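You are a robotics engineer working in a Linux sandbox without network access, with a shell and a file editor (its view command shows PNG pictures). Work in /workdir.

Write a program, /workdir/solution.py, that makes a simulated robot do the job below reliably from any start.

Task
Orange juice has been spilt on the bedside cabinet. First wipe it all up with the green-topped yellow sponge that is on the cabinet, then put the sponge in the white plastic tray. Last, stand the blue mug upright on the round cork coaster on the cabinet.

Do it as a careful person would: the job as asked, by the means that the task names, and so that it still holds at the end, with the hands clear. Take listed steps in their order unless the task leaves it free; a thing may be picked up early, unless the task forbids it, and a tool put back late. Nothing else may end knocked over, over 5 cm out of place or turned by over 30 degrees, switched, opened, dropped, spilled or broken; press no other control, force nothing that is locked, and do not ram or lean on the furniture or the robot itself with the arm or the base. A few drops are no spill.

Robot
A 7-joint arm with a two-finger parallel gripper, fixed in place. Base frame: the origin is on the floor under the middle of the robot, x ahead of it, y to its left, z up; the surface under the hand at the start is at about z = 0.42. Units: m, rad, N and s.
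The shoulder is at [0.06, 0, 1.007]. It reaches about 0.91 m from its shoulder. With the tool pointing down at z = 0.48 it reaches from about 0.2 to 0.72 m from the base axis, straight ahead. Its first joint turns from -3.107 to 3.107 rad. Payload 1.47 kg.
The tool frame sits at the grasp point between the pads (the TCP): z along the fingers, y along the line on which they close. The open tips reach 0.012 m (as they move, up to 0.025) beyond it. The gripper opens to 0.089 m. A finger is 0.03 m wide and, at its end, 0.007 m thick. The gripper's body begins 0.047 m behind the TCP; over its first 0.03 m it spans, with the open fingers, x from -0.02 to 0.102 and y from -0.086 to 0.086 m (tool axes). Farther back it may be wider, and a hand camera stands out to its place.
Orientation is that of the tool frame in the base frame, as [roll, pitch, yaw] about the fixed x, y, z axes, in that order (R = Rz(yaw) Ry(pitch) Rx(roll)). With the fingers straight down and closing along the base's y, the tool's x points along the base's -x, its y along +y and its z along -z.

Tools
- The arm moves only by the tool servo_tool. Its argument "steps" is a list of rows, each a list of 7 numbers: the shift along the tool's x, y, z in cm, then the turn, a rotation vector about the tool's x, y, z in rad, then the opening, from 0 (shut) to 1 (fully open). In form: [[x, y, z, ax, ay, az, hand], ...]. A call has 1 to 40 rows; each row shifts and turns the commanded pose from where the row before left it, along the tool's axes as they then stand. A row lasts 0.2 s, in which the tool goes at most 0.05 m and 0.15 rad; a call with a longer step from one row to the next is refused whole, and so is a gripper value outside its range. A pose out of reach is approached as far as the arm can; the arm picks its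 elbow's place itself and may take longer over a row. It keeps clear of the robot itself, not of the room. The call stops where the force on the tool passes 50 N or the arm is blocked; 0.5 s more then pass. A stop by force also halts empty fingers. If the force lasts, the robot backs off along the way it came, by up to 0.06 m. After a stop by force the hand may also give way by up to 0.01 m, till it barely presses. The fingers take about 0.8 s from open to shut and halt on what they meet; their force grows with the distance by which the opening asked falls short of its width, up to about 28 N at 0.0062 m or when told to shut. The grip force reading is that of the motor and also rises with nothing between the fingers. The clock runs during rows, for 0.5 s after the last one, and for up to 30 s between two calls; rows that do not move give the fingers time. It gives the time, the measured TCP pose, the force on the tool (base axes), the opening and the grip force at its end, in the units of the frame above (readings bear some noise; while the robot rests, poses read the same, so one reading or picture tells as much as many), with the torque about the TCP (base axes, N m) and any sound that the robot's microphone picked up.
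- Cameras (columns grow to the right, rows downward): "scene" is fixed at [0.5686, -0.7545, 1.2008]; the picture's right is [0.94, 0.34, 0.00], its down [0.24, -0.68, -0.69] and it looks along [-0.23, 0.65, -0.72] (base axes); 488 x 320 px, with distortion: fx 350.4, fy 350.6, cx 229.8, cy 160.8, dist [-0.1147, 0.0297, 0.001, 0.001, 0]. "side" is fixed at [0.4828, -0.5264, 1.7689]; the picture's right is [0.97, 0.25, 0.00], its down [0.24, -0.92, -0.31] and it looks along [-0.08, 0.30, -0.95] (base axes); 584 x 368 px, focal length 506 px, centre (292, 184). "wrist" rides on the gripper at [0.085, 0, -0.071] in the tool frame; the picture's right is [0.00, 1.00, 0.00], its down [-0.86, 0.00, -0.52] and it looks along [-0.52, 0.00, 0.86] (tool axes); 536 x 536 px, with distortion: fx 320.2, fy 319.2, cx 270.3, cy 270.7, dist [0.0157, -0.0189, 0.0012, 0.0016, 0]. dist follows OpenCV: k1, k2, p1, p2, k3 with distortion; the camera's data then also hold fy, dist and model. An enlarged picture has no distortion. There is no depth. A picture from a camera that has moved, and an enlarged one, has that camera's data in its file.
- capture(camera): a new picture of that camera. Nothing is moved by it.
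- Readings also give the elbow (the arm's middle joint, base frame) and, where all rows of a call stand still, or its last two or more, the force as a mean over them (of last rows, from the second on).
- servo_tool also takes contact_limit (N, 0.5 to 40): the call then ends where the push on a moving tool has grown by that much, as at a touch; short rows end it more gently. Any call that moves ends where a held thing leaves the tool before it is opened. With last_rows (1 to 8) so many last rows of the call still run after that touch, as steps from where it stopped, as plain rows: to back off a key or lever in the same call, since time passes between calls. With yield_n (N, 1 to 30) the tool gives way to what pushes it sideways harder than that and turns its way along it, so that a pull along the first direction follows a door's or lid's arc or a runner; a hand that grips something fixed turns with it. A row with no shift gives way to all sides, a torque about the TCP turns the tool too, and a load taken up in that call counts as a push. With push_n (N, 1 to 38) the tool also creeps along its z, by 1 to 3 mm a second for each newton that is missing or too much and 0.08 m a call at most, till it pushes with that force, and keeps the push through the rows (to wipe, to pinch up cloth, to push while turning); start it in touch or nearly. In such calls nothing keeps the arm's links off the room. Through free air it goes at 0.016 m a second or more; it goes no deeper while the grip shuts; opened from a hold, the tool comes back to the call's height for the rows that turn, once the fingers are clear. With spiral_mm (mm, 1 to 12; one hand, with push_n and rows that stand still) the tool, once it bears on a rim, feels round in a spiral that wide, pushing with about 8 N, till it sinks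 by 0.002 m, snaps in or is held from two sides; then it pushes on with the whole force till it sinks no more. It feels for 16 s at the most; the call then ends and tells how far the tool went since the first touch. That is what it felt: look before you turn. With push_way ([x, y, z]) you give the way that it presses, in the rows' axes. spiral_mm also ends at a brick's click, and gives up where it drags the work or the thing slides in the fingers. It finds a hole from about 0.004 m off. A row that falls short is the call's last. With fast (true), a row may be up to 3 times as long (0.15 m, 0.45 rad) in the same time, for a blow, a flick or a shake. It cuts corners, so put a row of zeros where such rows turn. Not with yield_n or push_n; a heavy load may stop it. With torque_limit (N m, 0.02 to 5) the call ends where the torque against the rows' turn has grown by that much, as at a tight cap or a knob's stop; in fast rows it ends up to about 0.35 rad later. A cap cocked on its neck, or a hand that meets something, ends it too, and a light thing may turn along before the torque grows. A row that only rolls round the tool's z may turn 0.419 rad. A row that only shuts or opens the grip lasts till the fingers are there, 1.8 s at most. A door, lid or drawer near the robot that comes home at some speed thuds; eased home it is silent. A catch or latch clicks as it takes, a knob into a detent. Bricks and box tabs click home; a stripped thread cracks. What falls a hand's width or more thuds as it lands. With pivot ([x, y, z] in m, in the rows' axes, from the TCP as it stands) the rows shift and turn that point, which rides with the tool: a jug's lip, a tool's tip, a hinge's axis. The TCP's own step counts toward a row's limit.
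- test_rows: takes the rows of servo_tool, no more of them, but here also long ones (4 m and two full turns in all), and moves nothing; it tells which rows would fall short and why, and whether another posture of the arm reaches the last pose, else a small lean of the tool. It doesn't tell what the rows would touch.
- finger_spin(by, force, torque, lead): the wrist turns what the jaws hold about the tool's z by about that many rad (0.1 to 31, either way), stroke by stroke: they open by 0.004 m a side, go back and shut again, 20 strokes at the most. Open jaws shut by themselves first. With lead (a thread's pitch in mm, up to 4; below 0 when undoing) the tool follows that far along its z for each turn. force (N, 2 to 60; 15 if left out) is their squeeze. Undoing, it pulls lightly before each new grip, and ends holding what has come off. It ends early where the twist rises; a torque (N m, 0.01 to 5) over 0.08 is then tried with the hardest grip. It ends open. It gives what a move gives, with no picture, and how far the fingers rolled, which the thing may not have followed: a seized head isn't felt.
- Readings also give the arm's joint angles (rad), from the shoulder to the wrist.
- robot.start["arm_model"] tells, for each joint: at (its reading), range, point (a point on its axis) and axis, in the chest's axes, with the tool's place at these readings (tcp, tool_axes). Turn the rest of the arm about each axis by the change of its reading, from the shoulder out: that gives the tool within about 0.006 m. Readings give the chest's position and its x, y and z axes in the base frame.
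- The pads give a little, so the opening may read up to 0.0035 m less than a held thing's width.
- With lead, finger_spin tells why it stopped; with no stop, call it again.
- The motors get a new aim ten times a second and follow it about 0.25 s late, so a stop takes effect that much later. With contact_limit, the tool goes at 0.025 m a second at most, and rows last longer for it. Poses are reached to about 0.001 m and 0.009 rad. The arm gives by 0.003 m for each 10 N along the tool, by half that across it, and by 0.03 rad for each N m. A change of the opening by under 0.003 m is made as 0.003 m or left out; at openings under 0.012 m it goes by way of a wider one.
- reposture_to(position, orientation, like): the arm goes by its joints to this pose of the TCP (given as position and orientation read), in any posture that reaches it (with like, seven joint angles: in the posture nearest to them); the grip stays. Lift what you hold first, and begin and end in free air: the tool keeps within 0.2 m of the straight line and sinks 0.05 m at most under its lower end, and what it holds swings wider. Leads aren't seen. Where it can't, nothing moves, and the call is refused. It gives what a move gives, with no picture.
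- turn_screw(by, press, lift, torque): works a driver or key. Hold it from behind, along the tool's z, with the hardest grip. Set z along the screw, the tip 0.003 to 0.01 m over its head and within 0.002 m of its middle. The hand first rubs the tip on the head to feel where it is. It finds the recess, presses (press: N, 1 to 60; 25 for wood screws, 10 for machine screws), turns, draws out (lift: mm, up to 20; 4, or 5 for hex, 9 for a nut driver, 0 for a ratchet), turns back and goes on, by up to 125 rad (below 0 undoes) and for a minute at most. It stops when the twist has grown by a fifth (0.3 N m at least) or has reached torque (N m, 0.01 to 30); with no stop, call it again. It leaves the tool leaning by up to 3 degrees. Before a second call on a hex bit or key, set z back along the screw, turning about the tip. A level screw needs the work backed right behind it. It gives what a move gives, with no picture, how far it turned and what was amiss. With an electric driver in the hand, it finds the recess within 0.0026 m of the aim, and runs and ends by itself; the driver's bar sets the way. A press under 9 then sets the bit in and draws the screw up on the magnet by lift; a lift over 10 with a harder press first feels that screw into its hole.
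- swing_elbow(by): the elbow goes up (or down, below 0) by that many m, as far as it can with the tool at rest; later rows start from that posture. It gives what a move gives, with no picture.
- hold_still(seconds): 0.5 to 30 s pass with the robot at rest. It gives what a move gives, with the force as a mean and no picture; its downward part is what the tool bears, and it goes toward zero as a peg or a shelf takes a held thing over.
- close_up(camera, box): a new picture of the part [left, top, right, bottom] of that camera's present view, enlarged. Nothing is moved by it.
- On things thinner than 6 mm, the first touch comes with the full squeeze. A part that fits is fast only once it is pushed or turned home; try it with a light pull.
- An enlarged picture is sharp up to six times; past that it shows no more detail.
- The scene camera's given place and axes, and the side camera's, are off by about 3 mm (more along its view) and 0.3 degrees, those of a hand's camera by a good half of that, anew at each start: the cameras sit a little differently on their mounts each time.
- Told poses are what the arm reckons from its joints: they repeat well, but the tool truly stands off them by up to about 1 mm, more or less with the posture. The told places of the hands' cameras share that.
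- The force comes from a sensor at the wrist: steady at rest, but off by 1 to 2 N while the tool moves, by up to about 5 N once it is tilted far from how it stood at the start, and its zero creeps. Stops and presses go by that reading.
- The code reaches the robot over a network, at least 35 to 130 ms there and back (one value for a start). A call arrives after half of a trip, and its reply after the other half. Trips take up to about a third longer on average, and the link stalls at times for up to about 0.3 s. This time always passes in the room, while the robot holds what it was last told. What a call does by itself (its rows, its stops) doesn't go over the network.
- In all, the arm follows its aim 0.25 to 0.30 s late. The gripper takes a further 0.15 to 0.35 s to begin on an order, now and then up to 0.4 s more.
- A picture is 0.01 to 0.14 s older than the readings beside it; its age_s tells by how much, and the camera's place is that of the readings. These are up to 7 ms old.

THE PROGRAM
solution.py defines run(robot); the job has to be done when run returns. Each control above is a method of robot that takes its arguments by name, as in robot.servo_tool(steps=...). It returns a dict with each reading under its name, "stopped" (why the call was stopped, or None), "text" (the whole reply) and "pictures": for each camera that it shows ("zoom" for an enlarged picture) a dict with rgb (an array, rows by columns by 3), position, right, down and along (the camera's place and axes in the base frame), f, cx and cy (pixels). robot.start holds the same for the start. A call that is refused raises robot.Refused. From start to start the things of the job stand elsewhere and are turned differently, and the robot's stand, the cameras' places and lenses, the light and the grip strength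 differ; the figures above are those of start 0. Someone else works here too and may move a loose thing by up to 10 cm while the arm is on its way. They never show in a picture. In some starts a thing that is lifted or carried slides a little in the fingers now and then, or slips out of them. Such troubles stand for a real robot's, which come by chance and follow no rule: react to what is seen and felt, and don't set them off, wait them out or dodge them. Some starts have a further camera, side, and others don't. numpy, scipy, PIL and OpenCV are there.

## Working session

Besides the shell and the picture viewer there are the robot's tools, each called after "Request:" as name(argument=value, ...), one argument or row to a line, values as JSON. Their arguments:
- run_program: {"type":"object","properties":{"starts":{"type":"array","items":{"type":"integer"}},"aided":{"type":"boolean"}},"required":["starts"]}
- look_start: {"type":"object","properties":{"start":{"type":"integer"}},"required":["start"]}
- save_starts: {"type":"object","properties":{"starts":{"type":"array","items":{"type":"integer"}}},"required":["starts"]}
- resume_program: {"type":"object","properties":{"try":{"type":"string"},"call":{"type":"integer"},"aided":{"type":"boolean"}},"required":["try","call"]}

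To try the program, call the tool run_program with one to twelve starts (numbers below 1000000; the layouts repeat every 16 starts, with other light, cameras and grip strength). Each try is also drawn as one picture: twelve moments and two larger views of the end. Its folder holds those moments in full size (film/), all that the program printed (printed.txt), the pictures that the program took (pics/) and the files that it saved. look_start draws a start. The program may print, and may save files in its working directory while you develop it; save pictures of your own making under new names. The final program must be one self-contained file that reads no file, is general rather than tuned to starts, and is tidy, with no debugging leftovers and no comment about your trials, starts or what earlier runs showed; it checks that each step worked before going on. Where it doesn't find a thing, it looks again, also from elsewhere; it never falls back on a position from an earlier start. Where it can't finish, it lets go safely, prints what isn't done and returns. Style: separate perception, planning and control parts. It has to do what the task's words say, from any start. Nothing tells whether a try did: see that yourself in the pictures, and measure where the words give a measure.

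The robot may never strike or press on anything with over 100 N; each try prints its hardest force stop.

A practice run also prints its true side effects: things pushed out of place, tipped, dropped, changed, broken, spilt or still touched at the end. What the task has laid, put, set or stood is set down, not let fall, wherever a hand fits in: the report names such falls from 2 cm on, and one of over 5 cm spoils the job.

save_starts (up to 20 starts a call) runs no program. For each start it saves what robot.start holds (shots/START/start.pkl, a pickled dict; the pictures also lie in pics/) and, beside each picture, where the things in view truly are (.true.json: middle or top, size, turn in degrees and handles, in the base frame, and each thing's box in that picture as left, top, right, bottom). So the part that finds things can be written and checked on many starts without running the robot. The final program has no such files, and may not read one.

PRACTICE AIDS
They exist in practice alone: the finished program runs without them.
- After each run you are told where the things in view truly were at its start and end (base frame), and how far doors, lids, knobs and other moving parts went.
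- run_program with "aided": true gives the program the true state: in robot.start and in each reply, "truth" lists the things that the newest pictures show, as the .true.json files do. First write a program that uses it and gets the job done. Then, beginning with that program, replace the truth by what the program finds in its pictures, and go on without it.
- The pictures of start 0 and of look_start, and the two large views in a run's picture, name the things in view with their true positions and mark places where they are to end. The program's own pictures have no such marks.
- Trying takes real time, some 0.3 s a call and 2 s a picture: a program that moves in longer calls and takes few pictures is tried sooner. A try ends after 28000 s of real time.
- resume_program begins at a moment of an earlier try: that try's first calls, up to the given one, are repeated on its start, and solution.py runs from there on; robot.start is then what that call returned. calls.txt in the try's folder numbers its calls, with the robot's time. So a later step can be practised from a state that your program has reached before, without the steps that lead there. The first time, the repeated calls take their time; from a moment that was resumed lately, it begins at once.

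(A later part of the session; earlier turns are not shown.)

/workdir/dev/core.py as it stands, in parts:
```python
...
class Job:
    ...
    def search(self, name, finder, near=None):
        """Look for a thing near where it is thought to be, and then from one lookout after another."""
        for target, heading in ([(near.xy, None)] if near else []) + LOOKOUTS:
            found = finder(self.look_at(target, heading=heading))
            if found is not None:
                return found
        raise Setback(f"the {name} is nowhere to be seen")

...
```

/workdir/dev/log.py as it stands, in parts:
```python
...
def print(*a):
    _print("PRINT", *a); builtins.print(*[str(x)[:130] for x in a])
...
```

Request:
run_program(
  starts=[4],
  aided=true,
)

```text
start 4: the program ran to its end; ended at 185 s after 83 calls; force stops 0; side effects: none; picture: runs/013_start4/film.png
truly, at the start (base frame, m): sponge middle [0.398, 0.1, 0.436]; white plastic tray middle [0.4, -0.09, 0.45], turned -90.0 degrees; mug middle [0.27, -0.398, 0.467], turned -90.0 degrees; coaster top [0.545, 0.232, 0.426], turned 129.0 degrees; fan switch middle [0.587, -0.102, 0.553], turned to -7.0 degrees (shut -7.0, open 7.0); telephone line plug middle [0.586, -0.134, 0.523], turned -90.0 degrees; reading light switch middle [0.587, -0.077, 0.553], turned to -7.0 degrees (shut -7.0, open 7.0); bed light switch middle [0.587, -0.051, 0.553], turned to 7.0 degrees (shut -7.0, open 7.0); telephone handset middle [0.488, -0.313, 0.466], turned -88.0 degrees; sofa light switch middle [0.587, -0.026, 0.553], turned to 7.0 degrees (shut -7.0, open 7.0); one key middle [0.47, -0.361, 0.455], slid to -0.0 (shut 0.0, open 0.002); room light switch middle [0.587, 0.0, 0.553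], turned to 7.0 degrees (shut -7.0, open 7.0); four key middle [0.454, -0.362, 0.453], slid to -0.0 (shut 0.0, open 0.002); telephone line cord middle [0.555, -0.217, 0.435]; seven key middle [0.439, -0.362, 0.451], slid to -0.0 (shut 0.0, open 0.002); star key middle [0.423, -0.363, 0.45], slid to -0.0 (shut 0.0, open 0.002)
truly, at the end (base frame, m): sponge middle [0.396, -0.088, 0.444]; white plastic tray middle [0.4, -0.09, 0.45], turned -90.0 degrees; mug middle [0.523, 0.241, 0.473], turned 144.0 degrees; coaster top [0.545, 0.232, 0.426], turned 129.0 degrees; coaster middle [0.545, 0.232, 0.423], turned 129.0 degrees; room light switch middle [0.587, 0.0, 0.553], turned to 7.0 degrees (shut -7.0, open 7.0); sofa light switch middle [0.587, -0.026, 0.553], turned to 7.0 degrees (shut -7.0, open 7.0); bed light switch middle [0.587, -0.051, 0.553], turned to 7.0 degrees (shut -7.0, open 7.0); reading light switch middle [0.587, -0.077, 0.553], turned to -7.0 degrees (shut -7.0, open 7.0); fan switch middle [0.587, -0.102, 0.553], turned to -7.0 degrees (shut -7.0, open 7.0); telephone line plug middle [0.586, -0.134, 0.523], turned -90.0 degrees; checked cloth middle [0.406, -0.096, 0.429], its own corners [[0.318, 0.009, 0.427], [0.308, -0.011, 0.428], [0.361, 0.008, 0.426], [0.353, 0.014, 0.432]], 26% lying open
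truly, parts that move: fan switch turns from -7 (shut) to 7 (open) degrees: -7 at the start, -7 to -7 on the way, -7 at the end; reading light switch turns from -7 (shut) to 7 (open) degrees: -7 at the start, -7 to -7 on the way, -7 at the end; bed light switch turns from -7 (shut) to 7 (open) degrees: 7 at the start, 7 to 7 on the way, 7 at the end; sofa light switch turns from -7 (shut) to 7 (open) degrees: 7 at the start, 7 to 7 on the way, 7 at the end; one key slides from 0 (shut) to 2 (open) mm: -0 at the start, -0 to -0 on the way, -0 at the end; room light switch turns from -7 (shut) to 7 (open) degrees: 7 at the start, 7 to 7 on the way, 7 at the end; four key slides from 0 (shut) to 2 (open) mm: -0 at the start, -0 to -0 on the way, -0 at the end; seven key slides from 0 (shut) to 2 (open) mm: -0 at the start, -0 to -0 on the way, -0 at the end
Done: the juice is wiped up, the sponge is in the tray and the mug stands on the coaster.
```

```bash
cd /workdir && cut -c1-200 runs/013_start4/log.txt | grep -v "truth sponge"
```

```text
1 look<get_bearings<_run_code scene 
2 look<get_bearings<_run_code wrist 
3 look<get_bearings<_run_code side 
4 t10 move<travel<get_bearings n40 [0.041 0.250 0.800 h83 l-0.00] o0.0888 g0 F[-0.1, -0.3, 0.1] J[0.3, 0.1, 0.1, 2.4, -0.0, 0.6, -1.0] W0.159 
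5 t11 move<travel<get_bearings n3 [0.041 0.260 0.800 h90 l-0.00] o0.0888 g0 F[0.0, -0.2, 0.1] J[0.3, 0.1, 0.1, 2.4, -0.0, 0.6, -1.1] W0.157 
6 t13 move<travel<get_bearings n5 [-0.000 0.260 0.800 h90 l-0.00] o0.0888 g0 F[0.1, 0.1, 0.2] J[0.4, 0.0, 0.1, 2.6, -0.0, 0.5, -1.1] W0.195 
7 look<get_bearings<_run_code wrist 
8 look<get_bearings<_run_code wrist 
9 t15 move<travel<look_at n3 [0.004 0.254 0.800 h89 l-0.00] o0.0888 g0 F[0.0, 0.1, -0.1] J[0.4, 0.0, 0.1, 2.6, -0.0, 0.5, -1.1] W0.192 
10 t17 move<travel<look_at n7 [0.000 0.213 0.710 h89 l0.00] o0.0888 g0 F[0.0, 0.0, 0.2] J[0.3, 0.3, 0.0, 2.6, -0.0, 0.2, -1.1] W0.202 
11 look<look_at<search wrist 
12 t22 move<travel<close_in n17 [-0.000 0.187 0.710 h-6 l0.15] o0.0888 g0 F[0.0, -0.3, 0.0] J[0.8, 0.3, -0.3, 2.7, 0.6, -0.0, 0.0] W0.196 
13 t23 straighten_wrist<travel<close_in n0 [-0.000 0.187 0.710 h-6 l0.15] o0.0888 g0 F[0.3, -0.4, 0.1] J[0.6, 0.3, -0.3, 2.8, 0.0, -0.0, 0.4] W0.190 
14 t26 move<travel<close_in n9 [0.000 0.187 0.550 h-6 l0.15] o0.0888 g0 F[0.0, -0.1, 0.3] J[0.4, 1.0, -0.1, 2.5, 0.0, -0.4, 0.5] W0.086 
15 look<close_in<take_sponge wrist 
16 t29 feel<close_in<take_sponge n14 [0.003 0.188 0.499 h-6 l0.15] o0.0888 g0 F[0.0, 0.0, 0.3] J[0.4, 1.1, -0.1, 2.3, -0.0, -0.5, 0.5] W0.083 
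17 look<close_in<take_sponge wrist 
18 t32 feel<close_in<take_sponge n13 [0.002 0.187 0.456 h-6 l0.15] o0.0888 g0 F[0.0, -0.2, 0.4] J[0.4, 1.3, -0.1, 2.2, 0.0, -0.5, 0.5] W0.082 
19 t34 grip<take_sponge<wipe_up n3 [0.001 0.187 0.458 h-5 l0.15] o0.0440 g9 F[-0.6, -0.3, 5.6] J[0.4, 1.3, -0.1, 2.2, 0.0, -0.5, 0.5] W0.082 
      MOVED sponge [0.002, 0.186, 0.436] None tilt None
20 t36 move<take_sponge<wipe_up n6 [0.001 0.187 0.536 h-5 l0.14] o0.0432 g6 F[0.0, 0.0, -0.2] J[0.4, 1.0, -0.1, 2.4, -0.0, -0.4, 0.5] W0.086 
21 look<take_sponge<wipe_up wrist hold [0.0, 0.0, 0.035, 3.142, 0.15, 0.0]
22 t43 move<travel<wipe_up n24 [-0.039 0.247 0.560 h135 l0.14] o0.0432 g6 F[0.2, 0.1, 0.4] J[-0.0, 0.9, 0.2, 2.3, -1.3, 0.1, -0.9] W0.144 
23 t45 straighten_wrist<travel<wipe_up n0 [-0.039 0.246 0.559 h135 l0.15] o0.0432 g7 F[-0.2, 0.0, -0.1] J[0.2, 0.9, 0.1, 2.4, -0.6, -0.1, -1.5] W0.123 
24 t46 straighten_wrist<travel<wipe_up n0 [-0.039 0.247 0.559 h135 l0.15] o0.0432 g6 F[0.0, 0.1, 0.2] J[0.2, 0.9, 0.2, 2.4, -0.1, -0.1, -2.0] W0.117 
25 t48 move<travel<wipe_up n9 [-0.138 0.246 0.490 h135 l0.15] o0.0432 g6 F[-0.1, 0.0, 0.2] J[0.3, 1.2, 0.2, 2.5, 0.0, -0.5, -2.0] W0.003 
26 look<wipe_up<_run_code wrist hold [0.0, 0.0, 0.035, 3.142, 0.15, 0.0]
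27 t51 feel<wipe_up n13 [-0.139 0.247 0.463 h135 l0.15] o0.0432 g6 F[0.1, 0.0, 1.2] J[0.4, 1.3, 0.1, 2.4, 0.0, -0.5, -2.0] W0.002 stopped in row 9: the force on the tool changed by as much as was aske
28 t52 feel<wipe_up n6 [-0.139 0.247 0.462 h135 l0.15] o0.0432 g7 F[0.2, 0.0, 1.7] J[0.4, 1.3, 0.1, 2.4, 0.0, -0.5, -2.0] W0.003 stopped in row 2: the force on the tool changed by as much as was aske
29 t61 rub<wipe_up n40 [-0.102 0.281 0.458 h135 l0.15] o0.0436 g8 F[1.6, -1.6, 4.5] J[0.4, 1.3, 0.1, 2.3, -0.1, -0.4, -1.8] W0.041 
30 t70 rub<wipe_up n40 [-0.095 0.299 0.457 h135 l0.14] o0.0436 g8 F[1.9, -2.4, 5.2] J[0.5, 1.3, 0.1, 2.2, -0.2, -0.3, -1.7] W0.051 
31 t78 rub<wipe_up n40 [-0.098 0.208 0.457 h135 l0.15] o0.0436 g8 F[2.5, -1.7, 4.9] J[0.3, 1.3, -0.0, 2.3, -0.4, -0.4, -1.7] W0.045 
32 t87 rub<wipe_up n40 [-0.102 0.281 0.457 h135 l0.15] o0.0436 g8 F[1.7, -2.1, 5.3] J[0.5, 1.3, 0.0, 2.3, -0.3, -0.4, -1.5] W0.049 
33 t93 rub<wipe_up n25 [-0.095 0.322 0.457 h135 l0.15] o0.0436 g8 F[2.2, -2.3, 4.9] J[0.5, 1.2, 0.1, 2.2, -0.4, -0.3, -1.5] W0.061 
34 t96 move<travel<look_at n11 [-0.097 0.323 0.709 h135 l0.15] o0.0432 g6 F[-0.2, -0.1, -0.4] J[-0.0, 0.3, 0.7, 2.7, -0.3, 0.2, -1.5] W0.194 
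35 t98 move<travel<look_at n6 [-0.064 0.239 0.710 h135 l0.00] o0.0432 g6 F[-0.2, -0.2, 0.1] J[0.0, 0.2, 0.4, 2.8, -0.5, 0.2, -1.5] W0.195 
36 look<look_at<juice_left wrist hold [0.0, 0.0, 0.035, 3.142, 0.15, 0.0]
37 t101 move<travel<hover n13 [0.000 -0.002 0.710 h135 l0.15] o0.0432 g7 F[-0.4, 0.0, 0.0] J[-0.8, 0.3, 0.5, 2.6, -0.2, 0.4, -2.5] W0.201 
38 t103 move<travel<hover n8 [-0.000 -0.002 0.559 h135 l0.15] o0.0432 g6 F[-0.3, 0.1, 0.1] J[-0.5, 0.9, 0.1, 2.4, -0.5, 0.1, -2.3] W0.168 
39 look<hover<stow_sponge wrist hold [0.0, 0.0, 0.035, 3.142, 0.15, 0.0]
40 look<stow_sponge<_run_code scene hold [0.0, 0.0, 0.035, 3.142, 0.15, 0.0]
41 t107 feel<set_down<stow_sponge n14 [0.001 -0.007 0.509 h130 l0.15] o0.0432 g6 F[-0.3, 0.1, -0.2] J[-0.5, 1.0, 0.1, 2.2, -0.5, 0.0, -2.2] W0.153 
42 look<set_down<stow_sponge wrist hold [0.0, 0.0, 0.035, 3.142, 0.15, 0.0]
43 t109 feel<set_down<stow_sponge n8 [0.000 -0.007 0.482 h130 l0.15] o0.0432 g6 F[-0.3, 0.2, 0.0] J[-0.5, 1.1, 0.1, 2.2, -0.5, -0.0, -2.2] W0.150 
44 look<set_down<stow_sponge wrist hold [0.0, 0.0, 0.035, 3.142, 0.15, 0.0]
45 t111 feel<set_down<stow_sponge n10 [0.001 -0.007 0.471 h130 l0.15] o0.0432 g7 F[0.0, -0.2, 1.1] J[-0.5, 1.2, 0.1, 2.1, -0.5, -0.0, -2.2] W0.147 stopped in row 5: the force on the tool changed by as
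46 t112 feel<set_down<stow_sponge n7 [0.001 -0.007 0.469 h130 l0.15] o0.0432 g7 F[0.0, -0.3, 2.5] J[-0.5, 1.2, 0.1, 2.1, -0.5, -0.0, -2.2] W0.147 stopped in row 3: the force on the tool changed by as 
47 look<set_down<stow_sponge wrist hold [0.0, 0.0, 0.035, 3.142, 0.15, 0.0]
48 t114 grip<release<set_down n3 [0.000 -0.006 0.468 h130 l0.15] o0.0888 g0 F[-0.2, 0.1, 0.2] J[-0.4, 1.2, 0.0, 2.1, -0.5, -0.0, -2.2] W0.147 
49 t118 feel<set_down<stow_sponge n14 [-0.000 -0.006 0.518 h130 l0.15] o0.0888 g0 F[-0.4, 0.1, 0.0] J[-0.5, 1.0, 0.1, 2.3, -0.5, 0.0, -2.2] W0.152 
50 t120 move<travel<look_at n9 [-0.001 -0.006 0.710 h130 l0.14] o0.0888 g0 F[-0.3, -0.1, 0.2] J[-0.9, 0.3, 0.5, 2.6, -0.2, 0.4, -2.4] W0.206 
51 t122 move<travel<look_at n5 [-0.018 0.016 0.710 h130 l0.00] o0.0888 g0 F[-0.1, 0.0, 0.2] J[-0.7, 0.2, 0.4, 2.7, -0.4, 0.2, -2.1] W0.217 
52 look<look_at<search wrist 
53 look<stand_mug<_run_code scene 
54 t126 move<travel<look_at n13 [-0.040 -0.200 0.710 h70 l-0.00] o0.0888 g0 F[-0.2, 0.1, 0.3] J[-0.9, 0.4, 0.1, 2.5, -0.2, 0.3, -1.8] W0.214 
55 t128 move<travel<look_at n7 [-0.125 -0.244 0.710 h70 l-0.00] o0.0888 g0 F[-0.1, 0.1, 0.2] J[-1.1, 0.3, 0.1, 2.5, -0.2, 0.3, -2.1] W0.193 
56 look<look_at<search wrist 
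57 t134 move<travel<close_in n22 [-0.040 -0.260 0.709 h-47 l-0.40] o0.0888 g0 F[-0.4, 0.1, 0.3] J[-0.6, 0.7, -0.3, 1.9, 0.2, 1.0, -0.2] W0.144 
58 t137 move<travel<close_in n11 [-0.129 -0.297 0.581 h-47 l-0.40] o0.0888 g0 F[-0.4, 0.1, 0.1] J[-0.7, 1.0, -0.3, 1.8, 0.3, 0.8, -0.4] W0.148 
59 look<close_in<take_mug wrist 
60 t140 feel<close_in<take_mug n11 [-0.126 -0.299 0.545 h-47 l-0.40] o0.0888 g0 F[-0.2, 0.1, 0.3] J[-0.8, 1.1, -0.3, 1.8, 0.3, 0.7, -0.4] W0.113 
61 look<close_in<take_mug wrist 
62 t144 feel<close_in<take_mug n15 [-0.127 -0.297 0.489 h-47 l-0.40] o0.0888 g0 F[-0.3, -0.1, 0.1] J[-0.8, 1.2, -0.2, 1.7, 0.3, 0.7, -0.4] W0.062 
63 t146 grip<take_mug<stand_mug n3 [-0.127 -0.297 0.490 h-47 l-0.40] o0.0788 g28 F[-0.6, 0.6, 1.4] J[-0.8, 1.2, -0.2, 1.7, 0.3, 0.7, -0.3] W0.063 
64 look<take_mug<stand_mug wrist hold [0.0, 0.0, 0.07, 0.785, -0.4, 0.0]
65 t149 move<take_mug<stand_mug n10 [-0.128 -0.296 0.595 h-47 l-0.40] o0.0788 g28 F[-0.2, 0.2, -2.7] J[-0.7, 0.9, -0.3, 1.9, 0.3, 0.8, -0.4] W0.161 
      truth mug [-0.126, -0.315, 0.572] -91.0 tilt 0
66 look<take_mug<stand_mug wrist hold [0.0, 0.0, 0.07, 0.785, -0.4, 0.0]
67 t158 move<travel<hover n40 [-0.001 0.094 0.595 h181 l-0.40] o0.0788 g28 F[-0.1, 0.0, -2.9] J[1.2, 1.7, -0.9, 2.6, -0.6, -1.3, -1.6] W0.115 
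      truth mug [-0.016, 0.106, 0.573] 137.0 tilt 0
68 t159 move<travel<hover n3 [-0.001 0.100 0.596 h188 l-0.40] o0.0788 g28 F[0.0, 0.0, -3.0] J[1.2, 1.7, -0.9, 2.5, -0.6, -1.4, -1.7] W0.113 
      truth mug [-0.017, 0.11, 0.573] 145.0 tilt 0
69 t160 straighten_wrist<travel<hover n0 [-0.002 0.099 0.595 h188 l-0.40] o0.0788 g28 F[0.1, -0.1, -2.6] J[1.0, 1.5, -0.8, 2.6, -0.6, -1.2, -2.0] W0.082 
70 t163 move<travel<hover n11 [0.117 0.301 0.596 h188 l-0.40] o0.0788 g28 F[-0.2, -0.1, -2.8] J[1.0, 1.1, -0.7, 2.1, -0.9, -0.5, -1.6] W0.087 
      truth mug [0.101, 0.312, 0.573] 145.0 tilt 0
71 look<hover<stand_mug wrist hold [0.0, 0.0, 0.07, 0.785, -0.4, 0.0]
72 t168 feel<set_down<stand_mug n16 [0.135 0.307 0.541 h188 l-0.40] o0.0788 g28 F[-0.1, -0.1, -2.9] J[0.9, 1.3, -0.6, 1.9, -0.8, -0.5, -1.6] W0.069 
      truth mug [0.119, 0.317, 0.518] 145.0 tilt 0
73 look<set_down<stand_mug wrist hold [0.0, 0.0, 0.07, 0.785, -0.4, 0.0]
74 t170 feel<set_down<stand_mug n8 [0.140 0.310 0.516 h188 l-0.40] o0.0788 g28 F[0.1, 0.0, -2.6] J[0.9, 1.3, -0.6, 1.8, -0.8, -0.4, -1.6] W0.065 
      truth mug [0.124, 0.32, 0.493] 144.0 tilt 0
75 look<set_down<stand_mug wrist hold [0.0, 0.0, 0.07, 0.785, -0.4, 0.0]
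76 t173 feel<set_down<stand_mug n10 [0.141 0.311 0.496 h188 l-0.40] o0.0788 g28 F[-0.3, 0.0, -2.4] J[0.9, 1.4, -0.6, 1.8, -0.7, -0.4, -1.6] W0.063 stopped in row 7: the force on the tool changed by as
      truth mug [0.124, 0.321, 0.474] 144.0 tilt 0
77 t174 feel<set_down<stand_mug n5 [0.141 0.311 0.496 h188 l-0.40] o0.0788 g28 F[-0.1, -0.1, -2.5] J[0.9, 1.4, -0.6, 1.8, -0.7, -0.4, -1.6] W0.062 stopped in row 2: the force on the tool changed by as
78 look<set_down<stand_mug wrist hold [0.0, 0.0, 0.07, 0.785, -0.4, 0.0]
79 t176 grip<release<set_down n3 [0.141 0.311 0.496 h188 l-0.40] o0.0888 g0 F[-0.1, -0.1, 0.3] J[0.9, 1.4, -0.6, 1.8, -0.7, -0.4, -1.6] W0.063 
80 t179 feel<set_down<stand_mug n14 [0.142 0.311 0.546 h187 l-0.40] o0.0888 g0 F[0.1, -0.2, 0.2] J[0.9, 1.2, -0.6, 1.9, -0.8, -0.4, -1.6] W0.062 
81 t183 move<travel<look_at n18 [0.040 0.259 0.709 h158 l-0.00] o0.0888 g0 F[0.2, -0.4, 0.1] J[0.1, 0.4, 0.3, 2.4, -0.4, 0.3, -2.0] W0.136 
82 t185 move<travel<look_at n6 [0.097 0.314 0.711 h157 l-0.00] o0.0888 g0 F[0.2, -0.3, 0.3] J[0.2, 0.6, 0.3, 2.1, -0.4, 0.5, -2.0] W0.077 
83 look<look_at<stand_mug wrist 
PRINT Done: the juice is wiped up, the sponge is in the tray and the mug stands on the coaster.
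```

View /workdir/runs/013_start4/film.png

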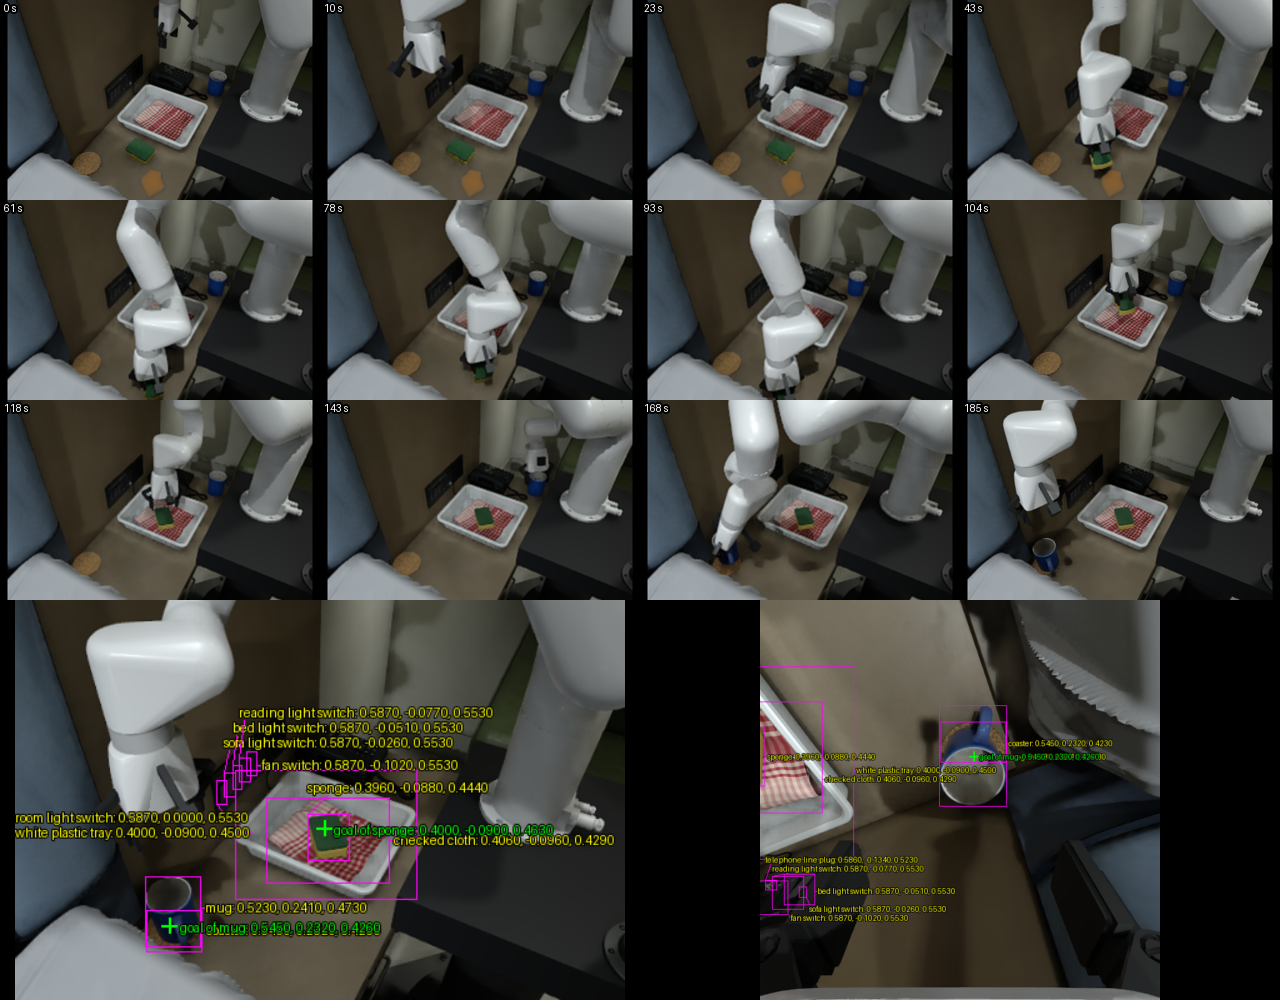

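```bash
cd /workdir && cat > dev/summ.py <<'EOF'
import sys,re,glob
for d in sorted(glob.glob(f'runs/{sys.argv[1]}_*'), key=lambda d:int(d.split('start')[1])):
    try: L=open(d+'/log.txt').read().split('\n')
    except Exception as e: print(d,'no log'); continue
    W=[(float(m.group(1)),l.split()[0]) for l in L if (m:=re.search(r' W(-?[\d.]+)',l)) and 'get_bearings' not in l]
    J=[abs(eval(m.group(1))[4]) for l in L if (m:=re.search(r' J(\[[^\]]*\])',l))]
    print(d,'minW',min(W),'maxJ5',max(J),'straighten',sum('straighten' in l for l in L))
    last=None; prev=''
    for l in L:
        if l[:1].isdigit(): prev=l.split()[0]
        if l.startswith('PRINT') and 'Done' not in l or 'REFUSED' in l or 'TEXT' in l or ('stopped' in l and 'as much as' not in l and 'changed by as' not in l and 'changed by' not in l) or 'MOVED' in l and 'grip<' not in pl: print('   @'+prev,l.strip()[:210])
        m=re.search(r'hold (\[.*\])',l)
        if m:
            if last and m.group(1)!=last and eval(m.group(1))[2]>0.04 and eval(last)[2]>0.04: print('   @'+prev,'hold',last,'->',m.group(1))
            last=m.group(1)
        if not l.startswith('      '): pl=l
EOF
python3 dev/summ.py 013
```

```text
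runs/013_start4 minW (0.002, '27') maxJ5 1.3 straighten 4
```

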